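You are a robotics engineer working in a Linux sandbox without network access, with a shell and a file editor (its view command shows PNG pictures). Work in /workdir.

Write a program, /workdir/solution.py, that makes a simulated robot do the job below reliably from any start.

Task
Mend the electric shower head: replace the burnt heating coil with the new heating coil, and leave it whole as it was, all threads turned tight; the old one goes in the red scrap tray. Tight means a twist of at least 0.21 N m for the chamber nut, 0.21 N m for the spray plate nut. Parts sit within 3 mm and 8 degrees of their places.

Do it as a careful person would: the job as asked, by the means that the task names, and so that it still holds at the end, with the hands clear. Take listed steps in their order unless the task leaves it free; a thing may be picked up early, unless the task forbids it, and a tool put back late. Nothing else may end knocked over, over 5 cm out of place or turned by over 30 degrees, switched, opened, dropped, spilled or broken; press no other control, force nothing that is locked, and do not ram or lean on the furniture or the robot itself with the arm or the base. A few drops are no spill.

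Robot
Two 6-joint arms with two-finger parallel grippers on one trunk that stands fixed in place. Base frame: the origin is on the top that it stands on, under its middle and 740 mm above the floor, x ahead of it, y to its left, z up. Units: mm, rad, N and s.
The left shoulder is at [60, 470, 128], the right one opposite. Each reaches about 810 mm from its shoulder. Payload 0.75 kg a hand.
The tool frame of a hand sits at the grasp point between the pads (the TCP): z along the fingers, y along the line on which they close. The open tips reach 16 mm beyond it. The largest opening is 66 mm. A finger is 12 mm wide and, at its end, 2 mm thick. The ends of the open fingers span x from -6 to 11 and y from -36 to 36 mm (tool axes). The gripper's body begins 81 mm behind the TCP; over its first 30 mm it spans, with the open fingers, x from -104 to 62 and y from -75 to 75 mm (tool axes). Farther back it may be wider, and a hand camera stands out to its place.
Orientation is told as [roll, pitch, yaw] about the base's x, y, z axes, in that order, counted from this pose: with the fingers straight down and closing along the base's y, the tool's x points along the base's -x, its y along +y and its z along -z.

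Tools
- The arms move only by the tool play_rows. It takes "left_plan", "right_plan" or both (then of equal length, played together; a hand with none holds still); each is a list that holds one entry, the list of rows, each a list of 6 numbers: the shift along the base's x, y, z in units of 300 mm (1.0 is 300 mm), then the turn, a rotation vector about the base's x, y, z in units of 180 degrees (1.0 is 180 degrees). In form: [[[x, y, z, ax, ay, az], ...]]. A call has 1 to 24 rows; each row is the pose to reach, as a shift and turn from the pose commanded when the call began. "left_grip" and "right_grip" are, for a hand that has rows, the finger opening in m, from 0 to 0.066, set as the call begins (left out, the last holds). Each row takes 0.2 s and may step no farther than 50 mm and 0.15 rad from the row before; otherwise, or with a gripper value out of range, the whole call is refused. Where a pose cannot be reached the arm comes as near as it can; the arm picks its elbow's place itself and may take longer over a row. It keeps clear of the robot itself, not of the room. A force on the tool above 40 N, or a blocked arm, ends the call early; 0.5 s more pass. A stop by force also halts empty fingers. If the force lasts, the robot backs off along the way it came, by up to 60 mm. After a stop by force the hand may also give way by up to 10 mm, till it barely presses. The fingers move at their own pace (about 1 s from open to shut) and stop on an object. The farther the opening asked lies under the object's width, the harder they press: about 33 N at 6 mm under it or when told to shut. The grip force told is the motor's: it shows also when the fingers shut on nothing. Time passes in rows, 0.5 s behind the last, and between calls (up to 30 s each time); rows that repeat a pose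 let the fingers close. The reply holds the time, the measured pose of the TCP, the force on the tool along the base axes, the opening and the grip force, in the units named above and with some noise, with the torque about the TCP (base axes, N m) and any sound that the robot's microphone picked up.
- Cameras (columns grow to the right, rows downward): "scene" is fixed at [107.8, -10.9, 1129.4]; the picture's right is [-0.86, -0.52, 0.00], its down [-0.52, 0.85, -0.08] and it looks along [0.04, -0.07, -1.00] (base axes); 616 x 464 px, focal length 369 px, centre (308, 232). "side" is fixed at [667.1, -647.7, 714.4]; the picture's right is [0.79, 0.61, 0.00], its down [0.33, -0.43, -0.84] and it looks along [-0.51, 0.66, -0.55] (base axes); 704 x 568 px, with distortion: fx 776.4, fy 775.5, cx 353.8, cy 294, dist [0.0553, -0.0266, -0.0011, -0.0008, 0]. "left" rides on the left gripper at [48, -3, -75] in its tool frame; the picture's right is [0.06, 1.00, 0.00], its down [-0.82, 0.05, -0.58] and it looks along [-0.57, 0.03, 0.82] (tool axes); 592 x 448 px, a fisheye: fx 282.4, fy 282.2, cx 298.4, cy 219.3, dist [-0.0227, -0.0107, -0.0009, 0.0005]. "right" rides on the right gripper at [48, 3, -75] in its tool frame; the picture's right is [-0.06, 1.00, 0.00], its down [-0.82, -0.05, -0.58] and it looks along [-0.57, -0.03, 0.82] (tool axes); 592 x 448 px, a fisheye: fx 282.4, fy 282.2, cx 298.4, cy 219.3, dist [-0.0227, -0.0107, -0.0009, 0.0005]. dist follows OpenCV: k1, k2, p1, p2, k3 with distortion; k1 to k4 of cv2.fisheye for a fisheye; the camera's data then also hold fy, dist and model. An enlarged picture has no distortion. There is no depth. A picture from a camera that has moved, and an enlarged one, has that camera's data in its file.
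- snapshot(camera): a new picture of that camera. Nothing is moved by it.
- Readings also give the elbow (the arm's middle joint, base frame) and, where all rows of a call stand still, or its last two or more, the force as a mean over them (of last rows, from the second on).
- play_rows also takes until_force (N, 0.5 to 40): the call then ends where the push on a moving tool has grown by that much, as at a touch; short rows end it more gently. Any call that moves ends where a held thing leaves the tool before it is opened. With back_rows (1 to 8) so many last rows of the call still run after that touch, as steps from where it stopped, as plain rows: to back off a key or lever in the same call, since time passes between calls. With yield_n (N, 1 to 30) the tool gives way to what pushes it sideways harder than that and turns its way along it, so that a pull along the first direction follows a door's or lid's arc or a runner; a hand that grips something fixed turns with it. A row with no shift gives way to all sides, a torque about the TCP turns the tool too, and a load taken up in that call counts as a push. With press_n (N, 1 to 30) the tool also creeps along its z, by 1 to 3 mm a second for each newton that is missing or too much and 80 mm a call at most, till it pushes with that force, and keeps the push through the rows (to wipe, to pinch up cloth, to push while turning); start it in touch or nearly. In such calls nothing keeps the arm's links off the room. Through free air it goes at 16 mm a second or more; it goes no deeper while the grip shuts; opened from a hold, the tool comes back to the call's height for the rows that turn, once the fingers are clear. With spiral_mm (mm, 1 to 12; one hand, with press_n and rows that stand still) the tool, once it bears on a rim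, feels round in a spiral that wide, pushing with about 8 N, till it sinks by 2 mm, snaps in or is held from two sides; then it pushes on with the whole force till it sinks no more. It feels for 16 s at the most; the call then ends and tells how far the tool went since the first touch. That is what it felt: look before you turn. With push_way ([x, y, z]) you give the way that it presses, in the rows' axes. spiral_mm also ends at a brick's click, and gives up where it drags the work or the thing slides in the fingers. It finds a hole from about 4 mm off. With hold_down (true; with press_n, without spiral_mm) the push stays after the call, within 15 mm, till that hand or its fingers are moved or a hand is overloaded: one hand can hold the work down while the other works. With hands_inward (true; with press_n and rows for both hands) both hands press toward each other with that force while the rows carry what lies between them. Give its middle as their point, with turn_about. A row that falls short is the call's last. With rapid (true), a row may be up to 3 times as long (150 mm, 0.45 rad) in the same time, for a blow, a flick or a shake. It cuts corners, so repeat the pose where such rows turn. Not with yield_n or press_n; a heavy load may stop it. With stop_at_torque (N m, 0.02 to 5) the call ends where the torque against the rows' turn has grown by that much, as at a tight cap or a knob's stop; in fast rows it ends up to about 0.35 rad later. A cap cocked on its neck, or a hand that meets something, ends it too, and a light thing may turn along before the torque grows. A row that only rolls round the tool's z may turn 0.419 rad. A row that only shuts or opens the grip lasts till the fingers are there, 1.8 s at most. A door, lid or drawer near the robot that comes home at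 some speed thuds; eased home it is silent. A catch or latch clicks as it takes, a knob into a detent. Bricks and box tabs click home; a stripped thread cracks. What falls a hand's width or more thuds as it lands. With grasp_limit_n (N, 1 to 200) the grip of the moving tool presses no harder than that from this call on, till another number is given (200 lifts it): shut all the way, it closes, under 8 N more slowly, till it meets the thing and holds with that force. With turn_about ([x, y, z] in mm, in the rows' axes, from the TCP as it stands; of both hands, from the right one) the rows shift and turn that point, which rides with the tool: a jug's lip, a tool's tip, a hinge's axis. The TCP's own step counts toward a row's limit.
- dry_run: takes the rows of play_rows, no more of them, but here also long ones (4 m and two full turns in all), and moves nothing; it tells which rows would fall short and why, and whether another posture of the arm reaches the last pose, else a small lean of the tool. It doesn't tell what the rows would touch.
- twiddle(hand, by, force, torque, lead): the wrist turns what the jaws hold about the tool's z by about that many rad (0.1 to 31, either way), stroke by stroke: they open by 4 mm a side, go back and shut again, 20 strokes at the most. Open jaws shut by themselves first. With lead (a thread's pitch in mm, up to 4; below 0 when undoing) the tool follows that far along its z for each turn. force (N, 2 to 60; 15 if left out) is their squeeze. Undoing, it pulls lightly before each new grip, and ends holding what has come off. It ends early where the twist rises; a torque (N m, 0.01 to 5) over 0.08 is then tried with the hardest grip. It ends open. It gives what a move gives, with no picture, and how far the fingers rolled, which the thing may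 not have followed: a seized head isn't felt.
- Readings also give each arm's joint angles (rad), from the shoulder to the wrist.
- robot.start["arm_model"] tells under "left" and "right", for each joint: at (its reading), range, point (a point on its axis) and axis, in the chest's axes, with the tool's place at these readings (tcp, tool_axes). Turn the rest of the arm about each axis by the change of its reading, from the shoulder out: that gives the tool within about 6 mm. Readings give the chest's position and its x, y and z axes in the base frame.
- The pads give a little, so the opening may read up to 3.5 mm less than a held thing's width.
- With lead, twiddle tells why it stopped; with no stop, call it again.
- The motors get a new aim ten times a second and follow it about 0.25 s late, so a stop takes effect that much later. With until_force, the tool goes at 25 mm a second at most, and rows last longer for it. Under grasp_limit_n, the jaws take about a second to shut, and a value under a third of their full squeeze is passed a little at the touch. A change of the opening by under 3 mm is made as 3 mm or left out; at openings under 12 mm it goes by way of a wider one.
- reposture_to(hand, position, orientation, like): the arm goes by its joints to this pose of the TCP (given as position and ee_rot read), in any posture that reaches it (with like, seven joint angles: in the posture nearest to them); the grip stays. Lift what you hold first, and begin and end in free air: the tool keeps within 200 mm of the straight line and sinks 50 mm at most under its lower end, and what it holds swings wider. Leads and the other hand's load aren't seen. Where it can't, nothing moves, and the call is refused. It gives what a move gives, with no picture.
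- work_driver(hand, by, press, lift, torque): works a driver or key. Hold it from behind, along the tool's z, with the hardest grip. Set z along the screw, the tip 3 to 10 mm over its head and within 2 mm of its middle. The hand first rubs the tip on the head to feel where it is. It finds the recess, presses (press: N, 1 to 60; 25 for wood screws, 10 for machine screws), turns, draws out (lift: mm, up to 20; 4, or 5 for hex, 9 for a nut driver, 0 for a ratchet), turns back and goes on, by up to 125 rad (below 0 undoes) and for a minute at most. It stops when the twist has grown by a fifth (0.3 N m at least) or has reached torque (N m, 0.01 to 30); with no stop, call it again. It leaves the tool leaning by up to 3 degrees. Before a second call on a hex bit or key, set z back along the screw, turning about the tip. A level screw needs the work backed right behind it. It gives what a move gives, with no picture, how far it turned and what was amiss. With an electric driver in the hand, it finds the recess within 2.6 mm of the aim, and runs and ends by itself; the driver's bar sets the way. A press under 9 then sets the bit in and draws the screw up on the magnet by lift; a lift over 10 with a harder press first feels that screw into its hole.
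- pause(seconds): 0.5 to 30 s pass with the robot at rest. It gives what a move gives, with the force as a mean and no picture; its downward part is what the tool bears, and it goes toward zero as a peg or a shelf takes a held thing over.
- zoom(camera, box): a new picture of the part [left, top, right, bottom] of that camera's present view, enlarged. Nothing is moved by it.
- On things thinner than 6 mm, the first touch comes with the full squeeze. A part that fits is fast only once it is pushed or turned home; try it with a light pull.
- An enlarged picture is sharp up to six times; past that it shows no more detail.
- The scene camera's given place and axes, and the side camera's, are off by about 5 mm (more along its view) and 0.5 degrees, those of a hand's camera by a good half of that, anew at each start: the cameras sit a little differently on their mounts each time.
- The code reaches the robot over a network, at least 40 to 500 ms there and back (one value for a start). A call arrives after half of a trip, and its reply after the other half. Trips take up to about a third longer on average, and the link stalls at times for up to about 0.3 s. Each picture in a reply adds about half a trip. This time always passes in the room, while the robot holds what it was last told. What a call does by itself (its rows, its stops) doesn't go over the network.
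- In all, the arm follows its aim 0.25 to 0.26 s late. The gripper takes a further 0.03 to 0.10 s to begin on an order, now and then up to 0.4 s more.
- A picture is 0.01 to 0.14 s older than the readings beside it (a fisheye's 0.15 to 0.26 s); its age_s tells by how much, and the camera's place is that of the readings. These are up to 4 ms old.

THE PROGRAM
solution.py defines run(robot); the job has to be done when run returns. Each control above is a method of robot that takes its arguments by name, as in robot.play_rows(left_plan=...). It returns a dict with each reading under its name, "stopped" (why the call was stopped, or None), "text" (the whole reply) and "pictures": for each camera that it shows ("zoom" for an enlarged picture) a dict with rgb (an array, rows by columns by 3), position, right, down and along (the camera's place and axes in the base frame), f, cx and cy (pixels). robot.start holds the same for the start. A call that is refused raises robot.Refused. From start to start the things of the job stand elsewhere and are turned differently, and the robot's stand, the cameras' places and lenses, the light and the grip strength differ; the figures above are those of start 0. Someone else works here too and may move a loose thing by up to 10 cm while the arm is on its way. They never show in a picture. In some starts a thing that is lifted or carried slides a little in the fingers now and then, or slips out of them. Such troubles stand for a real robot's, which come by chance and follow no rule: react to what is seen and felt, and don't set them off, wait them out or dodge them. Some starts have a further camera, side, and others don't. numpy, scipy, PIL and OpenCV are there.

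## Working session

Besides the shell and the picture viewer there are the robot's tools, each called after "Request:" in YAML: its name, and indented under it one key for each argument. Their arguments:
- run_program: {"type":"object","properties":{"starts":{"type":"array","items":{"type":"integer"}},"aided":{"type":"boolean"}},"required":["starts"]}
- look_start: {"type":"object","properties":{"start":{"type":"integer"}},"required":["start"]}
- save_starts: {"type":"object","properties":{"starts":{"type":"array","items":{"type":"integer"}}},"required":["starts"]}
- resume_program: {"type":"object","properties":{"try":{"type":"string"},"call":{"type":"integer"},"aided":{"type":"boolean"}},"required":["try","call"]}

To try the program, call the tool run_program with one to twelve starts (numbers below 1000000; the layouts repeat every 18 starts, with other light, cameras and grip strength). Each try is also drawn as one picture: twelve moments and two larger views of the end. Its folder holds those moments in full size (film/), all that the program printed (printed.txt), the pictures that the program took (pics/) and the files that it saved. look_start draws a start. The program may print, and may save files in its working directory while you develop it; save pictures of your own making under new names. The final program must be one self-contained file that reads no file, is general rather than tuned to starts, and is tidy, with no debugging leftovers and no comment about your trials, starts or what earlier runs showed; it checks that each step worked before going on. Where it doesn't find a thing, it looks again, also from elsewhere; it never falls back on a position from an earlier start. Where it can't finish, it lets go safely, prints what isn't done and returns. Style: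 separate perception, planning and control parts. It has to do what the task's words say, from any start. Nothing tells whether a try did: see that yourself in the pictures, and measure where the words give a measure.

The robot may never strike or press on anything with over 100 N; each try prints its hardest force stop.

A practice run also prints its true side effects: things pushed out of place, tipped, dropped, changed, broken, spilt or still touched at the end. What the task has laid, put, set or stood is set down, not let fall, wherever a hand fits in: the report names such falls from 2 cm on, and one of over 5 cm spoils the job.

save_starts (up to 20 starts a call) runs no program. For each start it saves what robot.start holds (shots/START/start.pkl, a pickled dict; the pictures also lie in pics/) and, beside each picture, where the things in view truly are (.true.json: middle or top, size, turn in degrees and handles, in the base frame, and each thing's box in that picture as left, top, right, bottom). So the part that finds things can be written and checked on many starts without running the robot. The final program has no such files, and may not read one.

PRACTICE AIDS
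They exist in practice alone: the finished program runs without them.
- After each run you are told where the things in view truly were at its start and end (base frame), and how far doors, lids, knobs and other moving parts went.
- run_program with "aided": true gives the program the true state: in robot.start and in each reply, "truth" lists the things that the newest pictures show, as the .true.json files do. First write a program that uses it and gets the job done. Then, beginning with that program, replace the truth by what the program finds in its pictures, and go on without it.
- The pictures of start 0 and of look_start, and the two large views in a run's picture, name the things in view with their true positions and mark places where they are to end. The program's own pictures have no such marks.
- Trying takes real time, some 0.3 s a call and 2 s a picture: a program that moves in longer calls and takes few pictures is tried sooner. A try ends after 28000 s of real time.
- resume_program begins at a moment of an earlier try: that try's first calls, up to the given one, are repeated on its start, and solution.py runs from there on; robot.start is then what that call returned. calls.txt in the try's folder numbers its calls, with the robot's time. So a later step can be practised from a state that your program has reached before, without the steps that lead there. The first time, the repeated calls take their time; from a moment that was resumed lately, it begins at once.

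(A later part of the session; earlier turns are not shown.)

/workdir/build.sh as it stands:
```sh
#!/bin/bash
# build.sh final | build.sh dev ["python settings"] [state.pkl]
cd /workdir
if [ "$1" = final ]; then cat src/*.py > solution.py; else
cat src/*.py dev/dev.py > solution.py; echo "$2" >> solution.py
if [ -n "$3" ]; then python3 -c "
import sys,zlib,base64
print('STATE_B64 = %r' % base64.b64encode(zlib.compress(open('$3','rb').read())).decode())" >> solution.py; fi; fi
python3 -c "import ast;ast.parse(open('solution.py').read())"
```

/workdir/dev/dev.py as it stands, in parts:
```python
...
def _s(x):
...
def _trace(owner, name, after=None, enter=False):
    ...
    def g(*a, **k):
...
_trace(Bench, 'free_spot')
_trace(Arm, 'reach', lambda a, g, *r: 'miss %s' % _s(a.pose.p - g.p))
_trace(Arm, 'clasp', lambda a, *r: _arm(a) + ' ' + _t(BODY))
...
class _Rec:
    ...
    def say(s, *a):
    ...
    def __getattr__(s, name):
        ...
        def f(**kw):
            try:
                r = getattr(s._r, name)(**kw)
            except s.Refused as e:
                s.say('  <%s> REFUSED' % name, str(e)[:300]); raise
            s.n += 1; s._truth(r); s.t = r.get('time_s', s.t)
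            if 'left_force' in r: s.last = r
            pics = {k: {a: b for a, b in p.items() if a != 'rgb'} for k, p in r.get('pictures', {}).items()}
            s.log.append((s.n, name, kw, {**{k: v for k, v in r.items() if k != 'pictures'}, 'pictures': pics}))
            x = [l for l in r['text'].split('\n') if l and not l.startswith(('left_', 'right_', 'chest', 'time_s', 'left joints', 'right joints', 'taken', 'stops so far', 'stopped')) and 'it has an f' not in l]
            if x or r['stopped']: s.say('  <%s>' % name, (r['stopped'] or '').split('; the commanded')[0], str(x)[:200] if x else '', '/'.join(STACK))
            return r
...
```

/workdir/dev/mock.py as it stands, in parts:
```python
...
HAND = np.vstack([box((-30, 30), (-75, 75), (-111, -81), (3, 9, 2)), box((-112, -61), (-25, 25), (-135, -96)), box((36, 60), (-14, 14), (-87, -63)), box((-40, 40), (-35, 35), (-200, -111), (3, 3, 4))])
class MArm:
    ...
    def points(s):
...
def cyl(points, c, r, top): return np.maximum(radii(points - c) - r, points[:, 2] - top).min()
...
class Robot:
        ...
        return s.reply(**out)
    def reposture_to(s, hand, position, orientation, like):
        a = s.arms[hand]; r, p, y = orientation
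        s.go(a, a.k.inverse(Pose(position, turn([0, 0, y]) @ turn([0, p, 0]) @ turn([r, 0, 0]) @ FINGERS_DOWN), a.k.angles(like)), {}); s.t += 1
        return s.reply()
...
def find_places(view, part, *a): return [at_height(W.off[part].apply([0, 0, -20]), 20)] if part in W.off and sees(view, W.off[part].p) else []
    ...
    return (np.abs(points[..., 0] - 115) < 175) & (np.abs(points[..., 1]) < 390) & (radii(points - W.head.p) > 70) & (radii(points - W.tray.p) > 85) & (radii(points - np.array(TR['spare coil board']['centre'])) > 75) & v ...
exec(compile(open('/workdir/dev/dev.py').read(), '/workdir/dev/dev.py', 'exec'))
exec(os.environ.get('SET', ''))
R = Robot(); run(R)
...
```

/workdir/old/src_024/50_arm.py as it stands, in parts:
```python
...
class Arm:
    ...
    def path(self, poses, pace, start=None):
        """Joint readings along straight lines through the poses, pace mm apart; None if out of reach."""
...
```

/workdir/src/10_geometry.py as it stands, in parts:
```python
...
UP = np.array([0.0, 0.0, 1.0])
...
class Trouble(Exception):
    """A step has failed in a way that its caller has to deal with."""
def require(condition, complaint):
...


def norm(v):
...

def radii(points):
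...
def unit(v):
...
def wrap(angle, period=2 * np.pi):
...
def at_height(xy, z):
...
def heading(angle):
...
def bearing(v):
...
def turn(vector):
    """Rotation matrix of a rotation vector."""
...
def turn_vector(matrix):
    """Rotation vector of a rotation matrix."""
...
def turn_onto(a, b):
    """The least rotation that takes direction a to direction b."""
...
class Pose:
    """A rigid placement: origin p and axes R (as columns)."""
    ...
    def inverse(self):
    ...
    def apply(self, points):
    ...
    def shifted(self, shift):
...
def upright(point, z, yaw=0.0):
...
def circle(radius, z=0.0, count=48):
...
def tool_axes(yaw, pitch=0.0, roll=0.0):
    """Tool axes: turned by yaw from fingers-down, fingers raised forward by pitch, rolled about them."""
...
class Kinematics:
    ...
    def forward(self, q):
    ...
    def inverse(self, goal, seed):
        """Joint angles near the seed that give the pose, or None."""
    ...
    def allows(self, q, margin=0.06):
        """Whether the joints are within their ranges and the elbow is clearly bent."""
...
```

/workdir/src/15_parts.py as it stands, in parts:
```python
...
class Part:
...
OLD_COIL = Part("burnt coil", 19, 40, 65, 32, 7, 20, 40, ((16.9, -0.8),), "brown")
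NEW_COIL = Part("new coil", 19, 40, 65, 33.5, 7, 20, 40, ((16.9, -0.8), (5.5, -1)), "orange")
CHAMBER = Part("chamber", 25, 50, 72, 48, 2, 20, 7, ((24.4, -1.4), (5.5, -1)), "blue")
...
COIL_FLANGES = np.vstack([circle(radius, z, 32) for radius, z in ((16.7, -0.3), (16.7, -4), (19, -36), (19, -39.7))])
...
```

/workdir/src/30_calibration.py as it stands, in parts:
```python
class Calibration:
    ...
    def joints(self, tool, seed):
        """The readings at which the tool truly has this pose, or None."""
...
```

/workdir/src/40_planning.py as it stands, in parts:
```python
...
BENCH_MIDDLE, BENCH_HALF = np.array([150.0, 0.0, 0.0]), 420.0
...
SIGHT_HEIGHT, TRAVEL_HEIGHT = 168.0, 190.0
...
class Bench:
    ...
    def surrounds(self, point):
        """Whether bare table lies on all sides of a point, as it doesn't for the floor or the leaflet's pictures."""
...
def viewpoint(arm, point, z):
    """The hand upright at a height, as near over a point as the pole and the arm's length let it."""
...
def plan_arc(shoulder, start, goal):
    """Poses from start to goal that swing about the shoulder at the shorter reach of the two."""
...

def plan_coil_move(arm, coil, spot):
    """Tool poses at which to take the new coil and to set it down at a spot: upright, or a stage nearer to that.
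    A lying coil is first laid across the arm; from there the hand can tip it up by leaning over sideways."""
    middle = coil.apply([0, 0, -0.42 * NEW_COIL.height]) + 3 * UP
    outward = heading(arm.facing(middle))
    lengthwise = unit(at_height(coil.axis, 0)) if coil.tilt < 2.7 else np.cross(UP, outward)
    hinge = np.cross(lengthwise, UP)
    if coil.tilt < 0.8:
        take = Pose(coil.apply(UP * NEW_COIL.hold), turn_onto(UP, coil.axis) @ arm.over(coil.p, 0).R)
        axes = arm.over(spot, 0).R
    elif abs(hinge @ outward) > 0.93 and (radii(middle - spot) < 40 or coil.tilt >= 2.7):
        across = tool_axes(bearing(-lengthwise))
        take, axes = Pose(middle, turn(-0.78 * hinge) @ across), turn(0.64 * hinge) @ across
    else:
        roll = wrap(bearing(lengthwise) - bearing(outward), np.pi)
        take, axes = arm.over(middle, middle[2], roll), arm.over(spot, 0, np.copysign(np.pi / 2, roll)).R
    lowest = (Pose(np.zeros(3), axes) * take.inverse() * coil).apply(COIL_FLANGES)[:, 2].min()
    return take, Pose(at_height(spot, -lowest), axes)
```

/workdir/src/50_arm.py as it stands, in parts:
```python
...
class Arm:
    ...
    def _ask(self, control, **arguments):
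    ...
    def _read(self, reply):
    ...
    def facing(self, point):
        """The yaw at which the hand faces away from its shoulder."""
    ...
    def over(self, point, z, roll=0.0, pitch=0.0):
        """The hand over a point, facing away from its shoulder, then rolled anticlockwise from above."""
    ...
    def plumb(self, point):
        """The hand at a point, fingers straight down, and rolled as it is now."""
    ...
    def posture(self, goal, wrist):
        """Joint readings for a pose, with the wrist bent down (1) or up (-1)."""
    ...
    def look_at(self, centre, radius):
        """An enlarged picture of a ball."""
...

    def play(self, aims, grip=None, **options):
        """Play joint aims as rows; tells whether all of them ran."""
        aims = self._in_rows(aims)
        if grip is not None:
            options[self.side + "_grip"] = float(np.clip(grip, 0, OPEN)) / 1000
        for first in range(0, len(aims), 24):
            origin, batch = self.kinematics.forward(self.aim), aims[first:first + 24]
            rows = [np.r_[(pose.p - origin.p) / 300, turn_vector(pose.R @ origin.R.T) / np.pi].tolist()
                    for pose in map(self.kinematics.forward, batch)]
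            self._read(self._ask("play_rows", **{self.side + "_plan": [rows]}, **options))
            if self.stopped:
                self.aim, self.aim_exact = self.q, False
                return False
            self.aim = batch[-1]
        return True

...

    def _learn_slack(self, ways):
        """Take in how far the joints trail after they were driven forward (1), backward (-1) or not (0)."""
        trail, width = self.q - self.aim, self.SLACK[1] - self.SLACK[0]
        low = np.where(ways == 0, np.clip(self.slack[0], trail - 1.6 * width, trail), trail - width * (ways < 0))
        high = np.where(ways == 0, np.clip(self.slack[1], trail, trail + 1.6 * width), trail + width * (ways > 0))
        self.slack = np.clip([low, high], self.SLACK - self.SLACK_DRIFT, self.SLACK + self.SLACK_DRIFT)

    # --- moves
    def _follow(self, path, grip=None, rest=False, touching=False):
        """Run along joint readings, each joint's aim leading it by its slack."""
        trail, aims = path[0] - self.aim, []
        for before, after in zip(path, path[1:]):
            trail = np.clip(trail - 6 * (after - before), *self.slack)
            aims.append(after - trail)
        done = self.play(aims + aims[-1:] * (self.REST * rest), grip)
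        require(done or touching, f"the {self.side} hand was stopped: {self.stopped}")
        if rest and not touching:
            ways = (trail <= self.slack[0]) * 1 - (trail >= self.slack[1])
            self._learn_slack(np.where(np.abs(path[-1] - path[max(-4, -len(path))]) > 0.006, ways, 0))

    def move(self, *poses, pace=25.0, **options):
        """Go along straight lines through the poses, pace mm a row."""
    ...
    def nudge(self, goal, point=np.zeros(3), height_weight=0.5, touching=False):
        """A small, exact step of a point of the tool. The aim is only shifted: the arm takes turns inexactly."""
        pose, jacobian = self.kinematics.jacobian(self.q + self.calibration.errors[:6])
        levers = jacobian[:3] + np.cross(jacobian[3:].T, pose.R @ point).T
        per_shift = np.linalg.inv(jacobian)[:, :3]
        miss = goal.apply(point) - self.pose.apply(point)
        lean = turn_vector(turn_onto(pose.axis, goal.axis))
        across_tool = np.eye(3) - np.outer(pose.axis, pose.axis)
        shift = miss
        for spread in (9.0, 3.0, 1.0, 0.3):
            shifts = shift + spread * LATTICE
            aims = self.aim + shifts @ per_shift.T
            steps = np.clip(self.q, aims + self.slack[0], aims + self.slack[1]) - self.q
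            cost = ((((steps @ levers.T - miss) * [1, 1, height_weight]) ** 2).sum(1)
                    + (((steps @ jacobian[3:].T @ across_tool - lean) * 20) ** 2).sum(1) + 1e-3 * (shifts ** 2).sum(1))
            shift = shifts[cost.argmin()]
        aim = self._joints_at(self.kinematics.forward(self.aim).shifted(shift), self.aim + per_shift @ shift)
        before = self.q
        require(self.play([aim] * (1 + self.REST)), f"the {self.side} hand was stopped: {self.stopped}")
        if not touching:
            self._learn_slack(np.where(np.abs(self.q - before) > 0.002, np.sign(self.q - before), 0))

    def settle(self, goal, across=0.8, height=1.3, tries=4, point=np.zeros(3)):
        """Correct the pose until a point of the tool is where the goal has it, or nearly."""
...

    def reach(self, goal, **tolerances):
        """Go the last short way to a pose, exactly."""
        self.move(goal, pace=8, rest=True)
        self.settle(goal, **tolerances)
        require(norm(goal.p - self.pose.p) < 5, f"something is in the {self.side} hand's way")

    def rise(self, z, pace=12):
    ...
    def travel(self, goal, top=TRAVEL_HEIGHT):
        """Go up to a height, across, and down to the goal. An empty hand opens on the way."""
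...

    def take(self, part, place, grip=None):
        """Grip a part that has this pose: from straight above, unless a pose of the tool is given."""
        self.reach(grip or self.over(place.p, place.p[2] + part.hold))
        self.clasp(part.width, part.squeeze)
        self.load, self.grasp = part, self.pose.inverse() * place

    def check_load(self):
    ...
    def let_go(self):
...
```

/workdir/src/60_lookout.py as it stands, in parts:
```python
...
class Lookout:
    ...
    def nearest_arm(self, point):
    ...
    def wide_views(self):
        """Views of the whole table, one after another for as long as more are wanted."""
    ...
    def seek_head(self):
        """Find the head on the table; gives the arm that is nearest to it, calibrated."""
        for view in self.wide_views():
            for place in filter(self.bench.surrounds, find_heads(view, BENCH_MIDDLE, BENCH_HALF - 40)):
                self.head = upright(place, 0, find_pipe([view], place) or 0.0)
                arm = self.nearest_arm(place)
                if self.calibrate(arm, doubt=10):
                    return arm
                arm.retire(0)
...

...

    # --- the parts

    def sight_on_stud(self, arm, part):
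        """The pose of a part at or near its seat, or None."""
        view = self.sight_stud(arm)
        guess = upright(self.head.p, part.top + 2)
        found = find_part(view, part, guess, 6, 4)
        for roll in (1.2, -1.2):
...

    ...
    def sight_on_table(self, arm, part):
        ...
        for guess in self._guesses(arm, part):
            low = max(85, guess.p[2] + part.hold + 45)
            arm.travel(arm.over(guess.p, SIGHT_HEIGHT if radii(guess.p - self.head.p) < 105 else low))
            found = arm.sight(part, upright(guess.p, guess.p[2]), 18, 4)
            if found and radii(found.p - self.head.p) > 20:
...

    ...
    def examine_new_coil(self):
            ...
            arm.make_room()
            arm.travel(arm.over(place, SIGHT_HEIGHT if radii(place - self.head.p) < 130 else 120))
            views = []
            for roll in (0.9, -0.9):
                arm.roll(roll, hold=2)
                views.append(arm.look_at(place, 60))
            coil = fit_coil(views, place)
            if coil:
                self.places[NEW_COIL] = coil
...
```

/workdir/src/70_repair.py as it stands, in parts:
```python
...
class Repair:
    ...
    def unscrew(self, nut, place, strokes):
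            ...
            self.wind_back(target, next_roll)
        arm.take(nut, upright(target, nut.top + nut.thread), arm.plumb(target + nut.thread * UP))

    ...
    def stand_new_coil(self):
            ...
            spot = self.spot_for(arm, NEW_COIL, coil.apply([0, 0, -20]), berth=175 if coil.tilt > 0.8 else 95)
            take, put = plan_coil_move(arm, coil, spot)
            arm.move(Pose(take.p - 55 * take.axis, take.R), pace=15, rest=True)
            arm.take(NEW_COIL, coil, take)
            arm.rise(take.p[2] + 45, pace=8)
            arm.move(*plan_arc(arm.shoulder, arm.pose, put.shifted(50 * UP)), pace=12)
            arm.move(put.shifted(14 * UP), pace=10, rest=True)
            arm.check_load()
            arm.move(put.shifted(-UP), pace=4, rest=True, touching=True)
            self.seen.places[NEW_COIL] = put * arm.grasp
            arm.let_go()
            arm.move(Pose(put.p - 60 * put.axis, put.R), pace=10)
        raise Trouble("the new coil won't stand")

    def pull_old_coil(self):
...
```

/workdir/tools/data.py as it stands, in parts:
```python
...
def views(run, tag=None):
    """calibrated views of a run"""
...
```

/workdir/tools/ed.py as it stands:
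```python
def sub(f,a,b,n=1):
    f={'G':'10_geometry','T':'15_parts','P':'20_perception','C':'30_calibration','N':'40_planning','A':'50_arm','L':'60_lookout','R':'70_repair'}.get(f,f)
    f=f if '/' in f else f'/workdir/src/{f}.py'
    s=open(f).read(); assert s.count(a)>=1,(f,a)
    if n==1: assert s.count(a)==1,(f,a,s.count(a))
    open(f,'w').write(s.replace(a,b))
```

```bash
cd /workdir && cp -r src old/src_026 && python3 - <<'E'
exec(open('tools/ed.py').read())
sub('T','Part("new coil", 19, 40, 65, 33.5,','Part("new coil", 19, 40, 65, 32,')
# slack
sub('A','''    def _learn_slack(self, ways):
        """Take in how far the joints trail after they were driven forward (1), backward (-1) or not (0)."""
        trail, width = self.q - self.aim, self.SLACK[1] - self.SLACK[0]
        low = np.where(ways == 0, np.clip(self.slack[0], trail - 1.6 * width, trail), trail - width * (ways < 0))
        high = np.where(ways == 0, np.clip(self.slack[1], trail, trail + 1.6 * width), trail + width * (ways > 0))
        self.slack = np.clip([low, high], self.SLACK - self.SLACK_DRIFT, self.SLACK + self.SLACK_DRIFT)
''','''    def _learn_slack(self, ways, origin):
        """Take in how far the joints trail after they were driven forward (1), backward (-1) or not (0).
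        What is known of the other way holds only near the same posture."""
        trail, (low, high) = self.q - self.aim, self.slack
        near = np.abs(self.q - origin)[:3].max() < 0.12
        least, most = np.outer((0.6, 2.2) if near else (1, 1), self.SLACK[1] - self.SLACK[0])
        low = np.where(ways > 0, trail, np.clip(low, trail - most, trail - least * (ways < 0)))
        high = np.where(ways < 0, trail, np.clip(high, trail + least * (ways > 0), trail + most))
        self.slack = np.clip([low, high], self.SLACK - self.SLACK_DRIFT, self.SLACK + self.SLACK_DRIFT)
''')
sub('A','''> 0.006, ways, 0))''','''> 0.006, ways, 0), path[0])''')
sub('A','''np.sign(self.q - before), 0))''','''np.sign(self.q - before), 0), before)''')
sub('A','across=0.8, height=1.3, tries=4,','across=0.8, height=1.3, tries=5,')
# rows / dry run
sub('A','''    def play(self, aims, grip=None, **options):''','''    def _as_plan(self, aims):
        origin = self.kinematics.forward(self.aim)
        return {self.side + "_plan": [[np.r_[(pose.p - origin.p) / 300, turn_vector(pose.R @ origin.R.T) / np.pi].tolist()
                                       for pose in map(self.kinematics.forward, aims)]]}

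    def can_reach(self, *way):
        """Whether the hand can go through these poses, and a little round the last, without meeting the robot."""
        aims = [self.q]
        for pose in (*way, *map(way[-1].shifted, circle(7, -3, 6))):
            aims.append(self.calibration.joints(pose, aims[-1]))
            if not self.kinematics.allows(aims[-1]):
                return False
        return "fall short" not in self._ask("dry_run", **self._as_plan(aims[1:]))["text"]

    def play(self, aims, grip=None, **options):''')
sub('A','''            origin, batch = self.kinematics.forward(self.aim), aims[first:first + 24]
            rows = [np.r_[(pose.p - origin.p) / 300, turn_vector(pose.R @ origin.R.T) / np.pi].tolist()
                    for pose in map(self.kinematics.forward, batch)]
            self._read(self._ask("play_rows", **{self.side + "_plan": [rows]}, **options))
''','''            batch = aims[first:first + 24]
            self._read(self._ask("play_rows", **self._as_plan(batch), **options))
''')
sub('A','''        return {self.side + "_plan": [[np.r_[(pose.p - origin.p) / 300, turn_vector(pose.R @ origin.R.T) / np.pi].tolist()
                                       for pose in map(self.kinematics.forward, aims)]]}
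''','''        rows = [np.r_[(pose.p - origin.p) / 300, turn_vector(pose.R @ origin.R.T) / np.pi].tolist()
                for pose in map(self.kinematics.forward, aims)]
        return {self.side + "_plan": [rows]}
''')
sub('A','''    def reach(self, goal, **tolerances):
        """Go the last short way to a pose, exactly."""
        self.move(goal, pace=8, rest=True)
        self.settle(goal, **tolerances)
        require(norm(goal.p - self.pose.p) < 5, f"something is in the {self.side} hand's way")
''','''    def reach(self, *way, **tolerances):
        """Go the last short way to a pose, exactly."""
        self.move(*way, pace=8, rest=True)
        self.settle(way[-1], **tolerances)
        require(norm(way[-1].p - self.pose.p) < 5, f"something is in the {self.side} hand's way")
''')
sub('A','''    def take(self, part, place, grip=None):
        """Grip a part that has this pose: from straight above, unless a pose of the tool is given."""
        self.reach(grip or self.over(place.p, place.p[2] + part.hold))
''','''    def take(self, part, place, way=None):
        """Grip a part that has this pose: from straight above, unless a way for the tool is given."""
        if way is None:
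            ways = map(way_to, plan_grips(self, part, upright(place.p, place.p[2])))
            way = next((way for way in ways if self.can_reach(*way)), None)
            require(way, f"the {self.side} hand can't get at the {part.name}")
        self.reach(*way)
''')
s=open('src/40_planning.py').read()
i=s.index('def plan_coil_move(')
s=s[:i]+'''def way_to(grip, distance=32):
    """The last stretch to a tool pose, along the fingers."""
    return grip.shifted(-distance * grip.axis), grip


def plan_grips(arm, part, place):
    """Tool poses that hold a part by its top, the handiest first."""
    for roll in (0, 0.8, -0.8, 1.6, -1.6):
        yield Pose(place.apply(UP * part.hold), turn_onto(UP, place.axis) @ arm.over(place.p, 0, roll).R)


def plan_coil_turns(arm, coil, spot):
    """Grips on the new coil, each with the tool's axes that leave it upright at a spot, or a stage nearer to that.
    A lying coil is first laid across the arm; from there the hand can tip it up by leaning over sideways."""
    if coil.tilt < 0.8:
        yield from ((grip, arm.over(spot, 0).R) for grip in plan_grips(arm, NEW_COIL, coil))
        return
    middle = coil.apply([0, 0, -0.42 * NEW_COIL.height]) + 3 * UP
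    outward = heading(arm.facing(middle))
    lengthwise = unit(at_height(coil.axis, 0)) if coil.tilt < 2.7 else np.cross(UP, outward)
    hinge = np.cross(lengthwise, UP)
    if abs(hinge @ outward) > 0.93 and (radii(middle - spot) < 40 or coil.tilt >= 2.7):
        across = tool_axes(bearing(-lengthwise))
        yield Pose(middle, turn(-0.78 * hinge) @ across), turn(0.64 * hinge) @ across
    roll = wrap(bearing(lengthwise) - bearing(outward), np.pi)
    for lean in (0, 0.3, -0.3, 0.55, -0.55):
        leaning = Pose(np.zeros(3), turn([0, lean, 0]))
        yield arm.over(middle, middle[2], roll) * leaning, (arm.over(spot, 0, np.copysign(np.pi / 2, roll)) * leaning).R


def plan_coil_moves(arm, coil, spot):
    """Pairs of tool poses at which to take the new coil and to set it down, the handiest first."""
    for grip, axes in plan_coil_turns(arm, coil, spot):
        lowest = (Pose(np.zeros(3), axes) * grip.inverse() * coil).apply(COIL_FLANGES)[:, 2].min()
        yield grip, Pose(at_height(spot, -lowest), axes)
'''
open('src/40_planning.py','w').write(s)
sub('R','''            take, put = plan_coil_move(arm, coil, spot)
            arm.move(Pose(take.p - 55 * take.axis, take.R), pace=15, rest=True)
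            arm.take(NEW_COIL, coil, take)
            arm.rise(take.p[2] + 45, pace=8)
            arm.move(*plan_arc(arm.shoulder, arm.pose, put.shifted(50 * UP)), pace=12)
            arm.move(put.shifted(14 * UP), pace=10, rest=True)
            arm.check_load()
            arm.move(put.shifted(-UP), pace=4, rest=True, touching=True)
            self.seen.places[NEW_COIL] = put * arm.grasp
            arm.let_go()
            arm.move(Pose(put.p - 60 * put.axis, put.R), pace=10)
        raise Trouble("the new coil won't stand")
''','''            for grip, put in plan_coil_moves(arm, coil, spot):
                if arm.can_reach(*way_to(grip, 55)) and arm.can_reach(*way_to(put, 60)):
                    self.move_new_coil(arm, coil, grip, put)
                    break
            else:
                raise Trouble("the hand can't get at the new coil")
        raise Trouble("the new coil won't stand")

    def move_new_coil(self, arm, coil, grip, put):
        arm.move(way_to(grip, 55)[0], pace=15, rest=True)
        arm.take(NEW_COIL, coil, [grip])
        arm.rise(grip.p[2] + 45, pace=8)
        arm.move(*plan_arc(arm.shoulder, arm.pose, put.shifted(50 * UP)), pace=12)
        arm.move(put.shifted(14 * UP), pace=10, rest=True)
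        arm.check_load()
        arm.move(put.shifted(-UP), pace=4, rest=True, touching=True)
        self.seen.places[NEW_COIL] = put * arm.grasp
        arm.let_go()
        arm.move(way_to(put, 60)[0], pace=10)
''')
sub('R','arm.plumb(target + nut.thread * UP))','[arm.plumb(target + nut.thread * UP)])')
sub('L','''        for view in self.wide_views():
            for place in find_places(view, NEW_COIL, BENCH_MIDDLE, BENCH_HALF):
                in_reach = 120 < radii(place - self.nearest_arm(place).shoulder) < 500
                if in_reach and self.bench.surrounds(place) and radii(place - self.head.p) > 70:
                    yield place
''','''        seen_before = []
        for view in self.wide_views():
            places = find_places(view, NEW_COIL, BENCH_MIDDLE, BENCH_HALF)
            for place in places:
                in_reach = 120 < radii(place - self.nearest_arm(place).shoulder) < 500
                on_table = self.bench.surrounds(place) or any(radii(place - other) < 20 for other in seen_before)
                if in_reach and on_table and radii(place - self.head.p) > 70:
                    yield place
            seen_before += places
''')
sub('L','''            arm.travel(arm.over(place, SIGHT_HEIGHT if radii(place - self.head.p) < 130 else 120))
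''','''            self.hover(arm, place, 120)
''')
sub('L','''                views.append(arm.look_at(place, 60))
''','''                views.append(arm.look_at(place, 60))
            arm.roll(0)
''')
sub('L','''            low = max(85, guess.p[2] + part.hold + 45)
            arm.travel(arm.over(guess.p, SIGHT_HEIGHT if radii(guess.p - self.head.p) < 105 else low))
''','''            self.hover(arm, guess.p, max(85, guess.p[2] + part.hold + 45))
''')
sub('L','''    # --- the parts

''','''    # --- the parts

    def hover(self, arm, point, z):
        """Bring a hand over a place on the table: at this height, or higher if the head is near."""
        arm.travel(viewpoint(arm, point, SIGHT_HEIGHT if radii(point - self.head.p) < 120 else z))

''')
sub('dev/dev.py',"_trace(Arm, 'reach', lambda a, g, *r: 'miss %s' % _s(a.pose.p - g.p))","_trace(Arm, 'reach', lambda a, *w: 'miss %s' % _s(a.pose.p - w[-1].p))\n_trace(Arm, 'can_reach')")
sub('dev/dev.py',"and 'it has an f' not in l]","and 'it has an f' not in l and 'every row is' not in l]")
sub('dev/mock.py','''    def reposture_to(s,''','''    def dry_run(s, **k):
        for x, a in s.arms.items():
            if x + '_plan' not in k: continue
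            origin = a.k.forward(a.aim); assert len(k[x + '_plan'][0]) <= 24
            for r in k[x + '_plan'][0]:
                P = Pose(origin.p + 300 * np.array(r[:3]), turn(np.pi * np.array(r[3:])) @ origin.R); H = P.apply(HAND)
                if norm(r[3:]) > 0.9: say('  (mock) LONG TURN', norm(r[3:]))
                if cyl(H, np.zeros(3), 22, 1200) < 0 or cyl(H, a.k.points[1], 85, 150) < 0: return dict(stopped=None, text='would fall short')
        return dict(stopped=None, text='every row is in reach')
    def reposture_to(s,''')
E
awk 'length>120' src/*.py; (for s in 2 8 17 0; do OMP_NUM_THREADS=1 python3 dev/mock.py $s 2>&1 | tail -4; done) & (for s in 1 6 4 13; do OMP_NUM_THREADS=1 python3 dev/mock.py $s 2>&1 | tail -4; done); wait
```

```text
The shower head is mended.
1 calls 574 t 1161 home miss 1 on 6 off ['burnt coil'] tight [0.35, 0.35]
    {'tips-table': (3, 192), 'hand-hand': (7, 386), 'hand-head': (8, 309)}
The shower head is mended.
2 calls 616 t 1242 home miss 1 on 6 off ['burnt coil'] tight [0.35, 0.35]
    {'hand-pole': (13, 14), 'tips-table': (3, 233), 'hand-hand': (7, 427), 'hand-head': (8, 350)}
The shower head is mended.
6 calls 597 t 1185 home miss 1 on 6 off ['burnt coil'] tight [0.35, 0.35]
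    {'tips-table': (3, 214), 'hand-hand': (7, 409), 'hand-head': (8, 332)}
The shower head is mended.
8 calls 596 t 1206 home miss 0 on 6 off ['burnt coil'] tight [0.35, 0.35]
    {'hand-pole': (12, 78), 'tips-table': (3, 213), 'hand-hand': (8, 407), 'hand-head': (8, 331)}
The shower head is mended.
4 calls 596 t 1202 home miss 0 on 6 off ['burnt coil'] tight [0.35, 0.35]
    {'hand-pole': (13, 78), 'tips-table': (3, 143), 'hand-hand': (7, 406), 'hand-head': (8, 331)}
The shower head is mended.
17 calls 613 t 1227 home miss 0 on 6 off ['burnt coil'] tight [0.35, 0.35]
    {'tips-table': (3, 231), 'hand-hand': (9, 444), 'hand-head': (7, 349)}
The shower head is mended.
13 calls 572 t 1148 home miss 0 on 6 off ['burnt coil'] tight [0.35, 0.35]
    {'tips-table': (3, 189), 'hand-hand': (9, 403), 'hand-head': (13, 309)}
The shower head is mended.
0 calls 571 t 1142 home miss 1 on 6 off ['burnt coil'] tight [0.35, 0.35]
    {'tips-table': (3, 190), 'hand-hand': (9, 403), 'hand-head': (7, 308)}
```

```bash
cd /workdir && ./build.sh dev ""
```

```text
(no output)
```

Request:
run_program:
  starts: [2,8,5,7,10,11,12,15,16,35,18,22]
  aided: true

```text
start 2: the program ran to its end; ended at 228 s after 140 calls; force stops 0; side effects: none; picture: runs/028_start2/film.png
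truly, at the start (base frame, mm): shower head body middle [157.0, 13.0, 64.0], turned -75.0 degrees; spreader bowl middle [135.0, 7.0, 74.0], turned -75.0 degrees; spray plate middle [135.0, 7.0, 103.0], turned -75.0 degrees; new heating coil middle [30.0, -317.0, 17.0], turned 170.0 degrees; spray plate nut middle [135.0, 7.0, 123.0], turned -75.0 degrees; scrap tray top [234.0, -273.0, 4.0], turned -101.0 degrees; red scrap tray middle [234.0, -273.0, 13.0], turned -101.0 degrees; shower head leaflet middle [442.0, -99.0, 133.0], turned -91.0 degrees; spare coil board middle [71.0, -230.0, 5.0], turned -108.0 degrees
truly, at the end (base frame, mm): shower head body middle [161.0, -12.0, 64.0], turned 169.0 degrees; spreader bowl middle [165.0, 11.0, 74.0], turned 169.0 degrees; spray plate middle [165.0, 11.0, 103.0], turned 169.0 degrees; new heating coil middle [30.0, -317.0, 17.0], turned 170.0 degrees; spray plate nut middle [165.0, 11.0, 123.0], turned 169.0 degrees; scrap tray top [234.0, -273.0, 4.0], turned -101.0 degrees; red scrap tray middle [234.0, -273.0, 13.0], turned -101.0 degrees
While trying to stand the new coil ready: the hand can't get at the new coil
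While trying to stand the new coil ready: the hand can't get at the new coil
While trying to stand the new coil ready: the hand can't get at the new coil
While trying to stand the new coil ready: the hand can't get at the new coil
Not done: stand the new coil ready; take off the spray plate nut; take off the spray plate; take off the spreader bowl; take off the chamber nut; take off the chamber; put the burnt coil in the scrap tray; fit the new coil; put the chamber back; put the chamber nut back; tighten the chamber nut; put the spreader bowl back; put the spray plate back; put the spray plate nut back; tighten the spray plate nut; put the head back in its place

start 8: the program ran to its end; ended at 1365 s after 596 calls; force stops 3, the hardest at 53 N; side effects: none; picture: runs/028_start8/film.png
truly, at the start (base frame, mm): shower head body middle [177.0, 107.0, 64.0], turned -63.0 degrees; spreader bowl middle [157.0, 96.0, 74.0], turned -63.0 degrees; spray plate middle [157.0, 96.0, 103.0], turned -63.0 degrees; new heating coil middle [17.0, -149.0, 25.0], turned 35.0 degrees; spray plate nut middle [157.0, 96.0, 123.0], turned -63.0 degrees; scrap tray top [251.0, -237.0, 4.0], turned -81.0 degrees; shower head leaflet middle [460.0, 94.0, 133.0], turned -75.0 degrees; red scrap tray middle [251.0, -237.0, 13.0], turned -81.0 degrees; spare coil board middle [59.0, -224.0, 5.0], turned -111.0 degrees
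truly, at the end (base frame, mm): shower head body middle [161.0, -12.0, 64.0], turned 167.0 degrees; heating chamber middle [167.0, 9.0, 47.0], turned 166.0 degrees; spreader bowl middle [15.0, 194.0, 28.0], turned 150.0 degrees; spray plate middle [217.0, 277.0, 13.0], turned -163.0 degrees; new heating coil middle [-37.0, -201.0, 20.0], turned 0.0 degrees; chamber nut middle [166.0, 10.0, 83.0], turned -171.0 degrees; spray plate nut middle [115.0, 238.0, 7.0], turned 158.0 degrees; burnt heating coil middle [166.0, 10.0, 45.0], turned 172.0 degrees; scrap tray top [251.0, -237.0, 4.0], turned -81.0 degrees; red scrap tray middle [251.0, -237.0, 13.0], turned -81.0 degrees
While trying to take off the chamber nut: the chamber nut has slipped out
While trying to put the chamber nut back: the left hand was stopped: stopped in row 21 (left hand): the force on the tool passed its limit at 53 N (the readings are from after the stop); the commanded pose is now the measured one
While trying to put the chamber nut back: the left hand can't reach [-129.  -64.  190.]
While trying to put the chamber nut back: the left hand was stopped: stopped in row 21 (left hand): the force on the tool passed its limit at 47 N (the readings are from after the stop); the commanded pose is now the measured one
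While trying to put the chamber nut back: the left hand was stopped: stopped in row 22 (left hand): the force on the tool passed its limit at 43 N (the readings are from after the stop); the commanded pose is now the measured one
Not done: put the chamber nut back; tighten the chamber nut; put the spreader bowl back; put the spray plate back; put the spray plate nut back; tighten the spray plate nut; put the head back in its place

start 5: the program ran to its end; ended at 1508 s after 744 calls; force stops 0; side effects: none; picture: runs/028_start5/film.png
truly, at the start (base frame, mm): shower head body middle [160.0, -22.0, 64.0], turned -91.0 degrees; spreader bowl middle [137.0, -22.0, 74.0], turned -91.0 degrees; spray plate middle [137.0, -22.0, 103.0], turned -91.0 degrees; new heating coil middle [11.0, -281.0, 29.0], turned 168.0 degrees; spray plate nut middle [137.0, -22.0, 123.0], turned -91.0 degrees; scrap tray top [202.0, -253.0, 4.0], turned -85.0 degrees; red scrap tray middle [202.0, -253.0, 13.0], turned -85.0 degrees
truly, at the end (base frame, mm): shower head body middle [157.0, -19.0, 64.0], turned -91.0 degrees; heating chamber middle [134.0, -19.0, 47.0], turned 90.0 degrees; spreader bowl middle [133.0, -20.0, 74.0], turned -87.0 degrees; spray plate middle [133.0, -20.0, 103.0], turned -88.0 degrees; new heating coil middle [134.0, -19.0, 45.0], turned -112.0 degrees; spray plate nut middle [134.0, -19.0, 123.0], turned -16.0 degrees; burnt heating coil middle [197.0, -251.0, 24.0], turned 147.0 degrees; scrap tray top [202.0, -253.0, 4.0], turned -85.0 degrees; red scrap tray middle [202.0, -253.0, 13.0], turned -85.0 degrees
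While trying to tighten the chamber nut: the left hand has missed its grip
While trying to tighten the spray plate nut: the left hand has missed its grip
The shower head is mended.

start 7: the program ran to its end; ended at 1460 s after 772 calls; force stops 0; side effects: none; picture: runs/028_start7/film.png
truly, at the start (base frame, mm): shower head body middle [203.0, 68.0, 64.0], turned 110.0 degrees; spreader bowl middle [225.0, 76.0, 74.0], turned 110.0 degrees; spray plate middle [225.0, 76.0, 103.0], turned 110.0 degrees; new heating coil middle [232.0, 254.0, 29.0], turned -76.0 degrees; spray plate nut middle [225.0, 76.0, 123.0], turned 110.0 degrees; scrap tray top [35.0, 303.0, 4.0], turned 90.0 degrees; spare coil board middle [187.0, 279.0, 5.0], turned 79.0 degrees; red scrap tray middle [35.0, 303.0, 13.0], turned 90.0 degrees
truly, at the end (base frame, mm): shower head body middle [212.0, 62.0, 64.0], turned 113.0 degrees; spreader bowl middle [232.0, 71.0, 74.0], turned 111.0 degrees; spray plate middle [233.0, 71.0, 103.0], turned 113.0 degrees; new heating coil middle [233.0, 71.0, 45.0], turned -5.0 degrees; spray plate nut middle [233.0, 71.0, 123.0], turned 179.0 degrees; burnt heating coil middle [19.0, 297.0, 24.0], turned -15.0 degrees; scrap tray top [35.0, 303.0, 4.0], turned 90.0 degrees; spare coil board middle [187.0, 279.0, 5.0], turned 79.0 degrees; red scrap tray middle [35.0, 303.0, 13.0], turned 90.0 degrees
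While trying to tighten the spray plate nut: the right hand has missed its grip
The shower head is mended.

start 10: the program ran to its end; ended at 1439 s after 699 calls; force stops 0; side effects: none; picture: runs/028_start10/film.png
truly, at the start (base frame, mm): shower head body middle [176.0, 40.0, 64.0], turned -64.0 degrees; spreader bowl middle [155.0, 30.0, 74.0], turned -64.0 degrees; spray plate middle [155.0, 30.0, 103.0], turned -64.0 degrees; new heating coil middle [41.0, -314.0, 29.0], turned 28.0 degrees; spray plate nut middle [155.0, 30.0, 123.0], turned -64.0 degrees; scrap tray top [215.0, -277.0, 4.0], turned -86.0 degrees; red scrap tray middle [215.0, -277.0, 13.0], turned -86.0 degrees; spare coil board middle [41.0, -261.0, 5.0], turned -101.0 degrees
truly, at the end (base frame, mm): shower head body middle [178.0, 38.0, 64.0], turned -65.0 degrees; spreader bowl middle [157.0, 29.0, 74.0], turned -67.0 degrees; spray plate middle [157.0, 29.0, 103.0], turned -66.0 degrees; new heating coil middle [157.0, 29.0, 45.0], turned 132.0 degrees; spray plate nut middle [157.0, 29.0, 123.0], turned 8.0 degrees; burnt heating coil middle [213.0, -273.0, 24.0], turned 147.0 degrees; scrap tray top [215.0, -277.0, 4.0], turned -86.0 degrees; red scrap tray middle [215.0, -277.0, 13.0], turned -86.0 degrees
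While trying to tighten the chamber nut: the left hand has missed its grip
While trying to put the head back in its place: the right hand was stopped: out of reach
The shower head is mended.

start 11: the program ran to its end; ended at 1756 s after 865 calls; force stops 0; side effects: none; picture: runs/028_start11/film.png
truly, at the start (base frame, mm): shower head body middle [160.0, 100.0, 64.0], turned -70.0 degrees; spreader bowl middle [138.0, 92.0, 74.0], turned -70.0 degrees; spray plate middle [138.0, 92.0, 103.0], turned -70.0 degrees; new heating coil middle [14.0, -250.0, 25.0], turned 84.0 degrees; spray plate nut middle [138.0, 92.0, 123.0], turned -70.0 degrees; scrap tray top [234.0, -221.0, 4.0], turned -64.0 degrees; shower head leaflet middle [449.0, 60.0, 133.0], turned -86.0 degrees; red scrap tray middle [234.0, -221.0, 13.0], turned -64.0 degrees; spare coil board middle [77.0, -266.0, 5.0], turned -108.0 degrees
truly, at the end (base frame, mm): shower head body middle [158.0, 98.0, 64.0], turned -70.0 degrees; spreader bowl middle [137.0, 91.0, 74.0], turned -69.0 degrees; spray plate middle [137.0, 90.0, 103.0], turned -66.0 degrees; new heating coil middle [137.0, 90.0, 45.0], turned -174.0 degrees; spray plate nut middle [137.0, 90.0, 123.0], turned -4.0 degrees; burnt heating coil middle [233.0, -219.0, 24.0], turned 140.0 degrees; scrap tray top [234.0, -221.0, 4.0], turned -64.0 degrees; red scrap tray middle [234.0, -221.0, 13.0], turned -64.0 degrees; spare coil board middle [77.0, -266.0, 5.0], turned -108.0 degrees
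While trying to tighten the chamber nut: the left hand has missed its grip
While trying to tighten the chamber nut: the left hand has missed its grip
The shower head is mended.

start 12: the program ran to its end; ended at 1407 s after 725 calls; force stops 0; side effects: none; picture: runs/028_start12/film.png
truly, at the start (base frame, mm): shower head body middle [193.0, 19.0, 64.0], turned -124.0 degrees; spreader bowl middle [174.0, 32.0, 74.0], turned -124.0 degrees; spray plate middle [174.0, 32.0, 103.0], turned -124.0 degrees; new heating coil middle [20.0, -262.0, 29.0], turned 94.0 degrees; spray plate nut middle [174.0, 32.0, 123.0], turned -124.0 degrees; scrap tray top [266.0, -220.0, 4.0], turned -74.0 degrees; shower head leaflet middle [449.0, 46.0, 133.0], turned -91.0 degrees; red scrap tray middle [266.0, -220.0, 13.0], turned -74.0 degrees; spare coil board middle [13.0, -197.0, 5.0], turned -110.0 degrees
truly, at the end (base frame, mm): shower head body middle [195.0, 20.0, 64.0], turned -122.0 degrees; spreader bowl middle [175.0, 32.0, 74.0], turned -123.0 degrees; spray plate middle [175.0, 33.0, 103.0], turned -123.0 degrees; new heating coil middle [175.0, 32.0, 45.0], turned 143.0 degrees; spray plate nut middle [175.0, 32.0, 123.0], turned -52.0 degrees; burnt heating coil middle [265.0, -218.0, 24.0], turned 140.0 degrees; scrap tray top [266.0, -220.0, 4.0], turned -74.0 degrees; red scrap tray middle [266.0, -220.0, 13.0], turned -74.0 degrees
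While trying to tighten the chamber nut: the left hand has missed its grip
While trying to tighten the spray plate nut: the left hand has missed its grip
The shower head is mended.

start 15: the program ran to its end; ended at 1590 s after 771 calls; force stops 0; side effects: none; picture: runs/028_start15/film.png
truly, at the start (base frame, mm): shower head body middle [165.0, 36.0, 64.0], turned -121.0 degrees; spreader bowl middle [146.0, 47.0, 74.0], turned -121.0 degrees; spray plate middle [146.0, 47.0, 103.0], turned -121.0 degrees; new heating coil middle [12.0, -178.0, 29.0], turned 39.0 degrees; spray plate nut middle [146.0, 47.0, 123.0], turned -121.0 degrees; scrap tray top [218.0, -235.0, 4.0], turned -93.0 degrees; shower head leaflet middle [422.0, 38.0, 133.0], turned -101.0 degrees; red scrap tray middle [218.0, -235.0, 13.0], turned -93.0 degrees; spare coil board middle [21.0, -215.0, 5.0], turned -73.0 degrees
truly, at the end (base frame, mm): shower head body middle [165.0, 37.0, 64.0], turned -120.0 degrees; spreader bowl middle [145.0, 50.0, 74.0], turned -119.0 degrees; spray plate middle [145.0, 49.0, 103.0], turned -114.0 degrees; new heating coil middle [145.0, 49.0, 45.0], turned 87.0 degrees; spray plate nut middle [145.0, 49.0, 123.0], turned -47.0 degrees; burnt heating coil middle [213.0, -235.0, 24.0], turned 144.0 degrees; scrap tray top [218.0, -235.0, 4.0], turned -93.0 degrees; red scrap tray middle [218.0, -235.0, 13.0], turned -93.0 degrees
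While trying to tighten the chamber nut: the left hand has missed its grip
The shower head is mended.

start 16: the program ran to its end; ended at 1602 s after 766 calls; force stops 0; side effects: none; picture: runs/028_start16/film.png
truly, at the start (base frame, mm): shower head body middle [161.0, 33.0, 64.0], turned -44.0 degrees; spreader bowl middle [145.0, 16.0, 74.0], turned -44.0 degrees; spray plate middle [145.0, 16.0, 103.0], turned -44.0 degrees; new heating coil middle [26.0, -224.0, 29.0], turned -92.0 degrees; spray plate nut middle [145.0, 16.0, 123.0], turned -44.0 degrees; scrap tray top [228.0, -221.0, 4.0], turned -95.0 degrees; red scrap tray middle [228.0, -221.0, 13.0], turned -95.0 degrees; shower head leaflet middle [434.0, -51.0, 133.0], turned -100.0 degrees; lantern post board middle [365.0, 490.0, -184.0], turned -90.0 degrees
truly, at the end (base frame, mm): shower head body middle [162.0, 29.0, 64.0], turned -42.0 degrees; spreader bowl middle [146.0, 12.0, 74.0], turned -37.0 degrees; spray plate middle [146.0, 11.0, 103.0], turned -32.0 degrees; new heating coil middle [146.0, 12.0, 45.0], turned 45.0 degrees; spray plate nut middle [146.0, 12.0, 123.0], turned 64.0 degrees; burnt heating coil middle [226.0, -221.0, 24.0], turned 160.0 degrees; scrap tray top [228.0, -221.0, 4.0], turned -95.0 degrees; red scrap tray middle [228.0, -221.0, 13.0], turned -95.0 degrees
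The shower head is mended.

start 35: the program ran to its end; ended at 447 s after 246 calls; force stops 0; side effects: none; picture: runs/028_start35/film.png
truly, at the start (base frame, mm): shower head body middle [202.0, 1.0, 64.0], turned 112.0 degrees; spreader bowl middle [223.0, 10.0, 74.0], turned 112.0 degrees; spray plate middle [223.0, 10.0, 103.0], turned 112.0 degrees; new heating coil middle [165.0, 170.0, 17.0], turned 132.0 degrees; spray plate nut middle [223.0, 10.0, 123.0], turned 112.0 degrees; scrap tray top [25.0, 286.0, 4.0], turned 81.0 degrees; spare coil board middle [215.0, 262.0, 5.0], turned 116.0 degrees; red scrap tray middle [25.0, 286.0, 13.0], turned 81.0 degrees
truly, at the end (base frame, mm): shower head body middle [187.0, 12.0, 64.0], turned 15.0 degrees; spreader bowl middle [193.0, -11.0, 74.0], turned 15.0 degrees; spray plate middle [193.0, -11.0, 103.0], turned 15.0 degrees; new heating coil middle [289.0, 337.0, 17.0], turned 159.0 degrees; spray plate nut middle [193.0, -11.0, 123.0], turned 15.0 degrees; scrap tray top [25.0, 286.0, 4.0], turned 81.0 degrees; spare coil board middle [215.0, 262.0, 5.0], turned 116.0 degrees
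While trying to stand the new coil ready: the new coil isn't to be seen
While trying to stand the new coil ready: the new coil isn't to be seen
While trying to stand the new coil ready: the new coil isn't to be seen
While trying to stand the new coil ready: the new coil isn't to be seen
Not done: stand the new coil ready; take off the spray plate nut; take off the spray plate; take off the spreader bowl; take off the chamber nut; take off the chamber; put the burnt coil in the scrap tray; fit the new coil; put the chamber back; put the chamber nut back; tighten the chamber nut; put the spreader bowl back; put the spray plate back; put the spray plate nut back; tighten the spray plate nut; put the head back in its place

start 18: the program ran to its end; ended at 1557 s after 755 calls; force stops 0; side effects: none; picture: runs/028_start18/film.png
truly, at the start (base frame, mm): shower head body middle [205.0, 53.0, 64.0], turned 88.0 degrees; spreader bowl middle [228.0, 52.0, 74.0], turned 88.0 degrees; spray plate middle [228.0, 52.0, 103.0], turned 88.0 degrees; new heating coil middle [232.0, 243.0, 29.0], turned 145.0 degrees; spray plate nut middle [228.0, 52.0, 123.0], turned 88.0 degrees; scrap tray top [21.0, 266.0, 4.0], turned 100.0 degrees; spare coil board middle [210.0, 250.0, 5.0], turned 123.0 degrees; red scrap tray middle [21.0, 266.0, 13.0], turned 100.0 degrees
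truly, at the end (base frame, mm): shower head body middle [205.0, 53.0, 64.0], turned 87.0 degrees; spreader bowl middle [228.0, 52.0, 74.0], turned 85.0 degrees; spray plate middle [228.0, 53.0, 103.0], turned 89.0 degrees; new heating coil middle [228.0, 52.0, 45.0], turned -165.0 degrees; spray plate nut middle [228.0, 52.0, 123.0], turned 158.0 degrees; burnt heating coil middle [18.0, 263.0, 24.0], turned -11.0 degrees; scrap tray top [21.0, 266.0, 4.0], turned 100.0 degrees; spare coil board middle [210.0, 250.0, 5.0], turned 123.0 degrees
While trying to tighten the chamber nut: the right hand has missed its grip
While trying to tighten the spray plate nut: the right hand has missed its grip
The shower head is mended.

start 22: the program ran to its end; ended at 1588 s after 850 calls; force stops 0; side effects: none; picture: runs/028_start22/film.png
truly, at the start (base frame, mm): shower head body middle [165.0, 115.0, 64.0], turned -56.0 degrees; spreader bowl middle [146.0, 102.0, 74.0], turned -56.0 degrees; spray plate middle [146.0, 102.0, 103.0], turned -56.0 degrees; new heating coil middle [59.0, -136.0, 29.0], turned -122.0 degrees; spray plate nut middle [146.0, 102.0, 123.0], turned -56.0 degrees; scrap tray top [222.0, -216.0, 4.0], turned -87.0 degrees; shower head leaflet middle [412.0, -14.0, 133.0], turned -87.0 degrees; red scrap tray middle [222.0, -216.0, 13.0], turned -87.0 degrees; spare coil board middle [83.0, -172.0, 5.0], turned -107.0 degrees
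truly, at the end (base frame, mm): shower head body middle [162.0, 116.0, 64.0], turned -56.0 degrees; spreader bowl middle [144.0, 104.0, 74.0], turned -52.0 degrees; spray plate middle [144.0, 104.0, 103.0], turned -52.0 degrees; new heating coil middle [143.0, 103.0, 45.0], turned 1.0 degrees; spray plate nut middle [143.0, 103.0, 123.0], turned 28.0 degrees; burnt heating coil middle [222.0, -211.0, 24.0], turned 149.0 degrees; scrap tray top [222.0, -216.0, 4.0], turned -87.0 degrees; red scrap tray middle [222.0, -216.0, 13.0], turned -87.0 degrees
While trying to tighten the chamber nut: the left hand has missed its grip
While trying to tighten the spray plate nut: the left hand has missed its grip
The shower head is mended.
```

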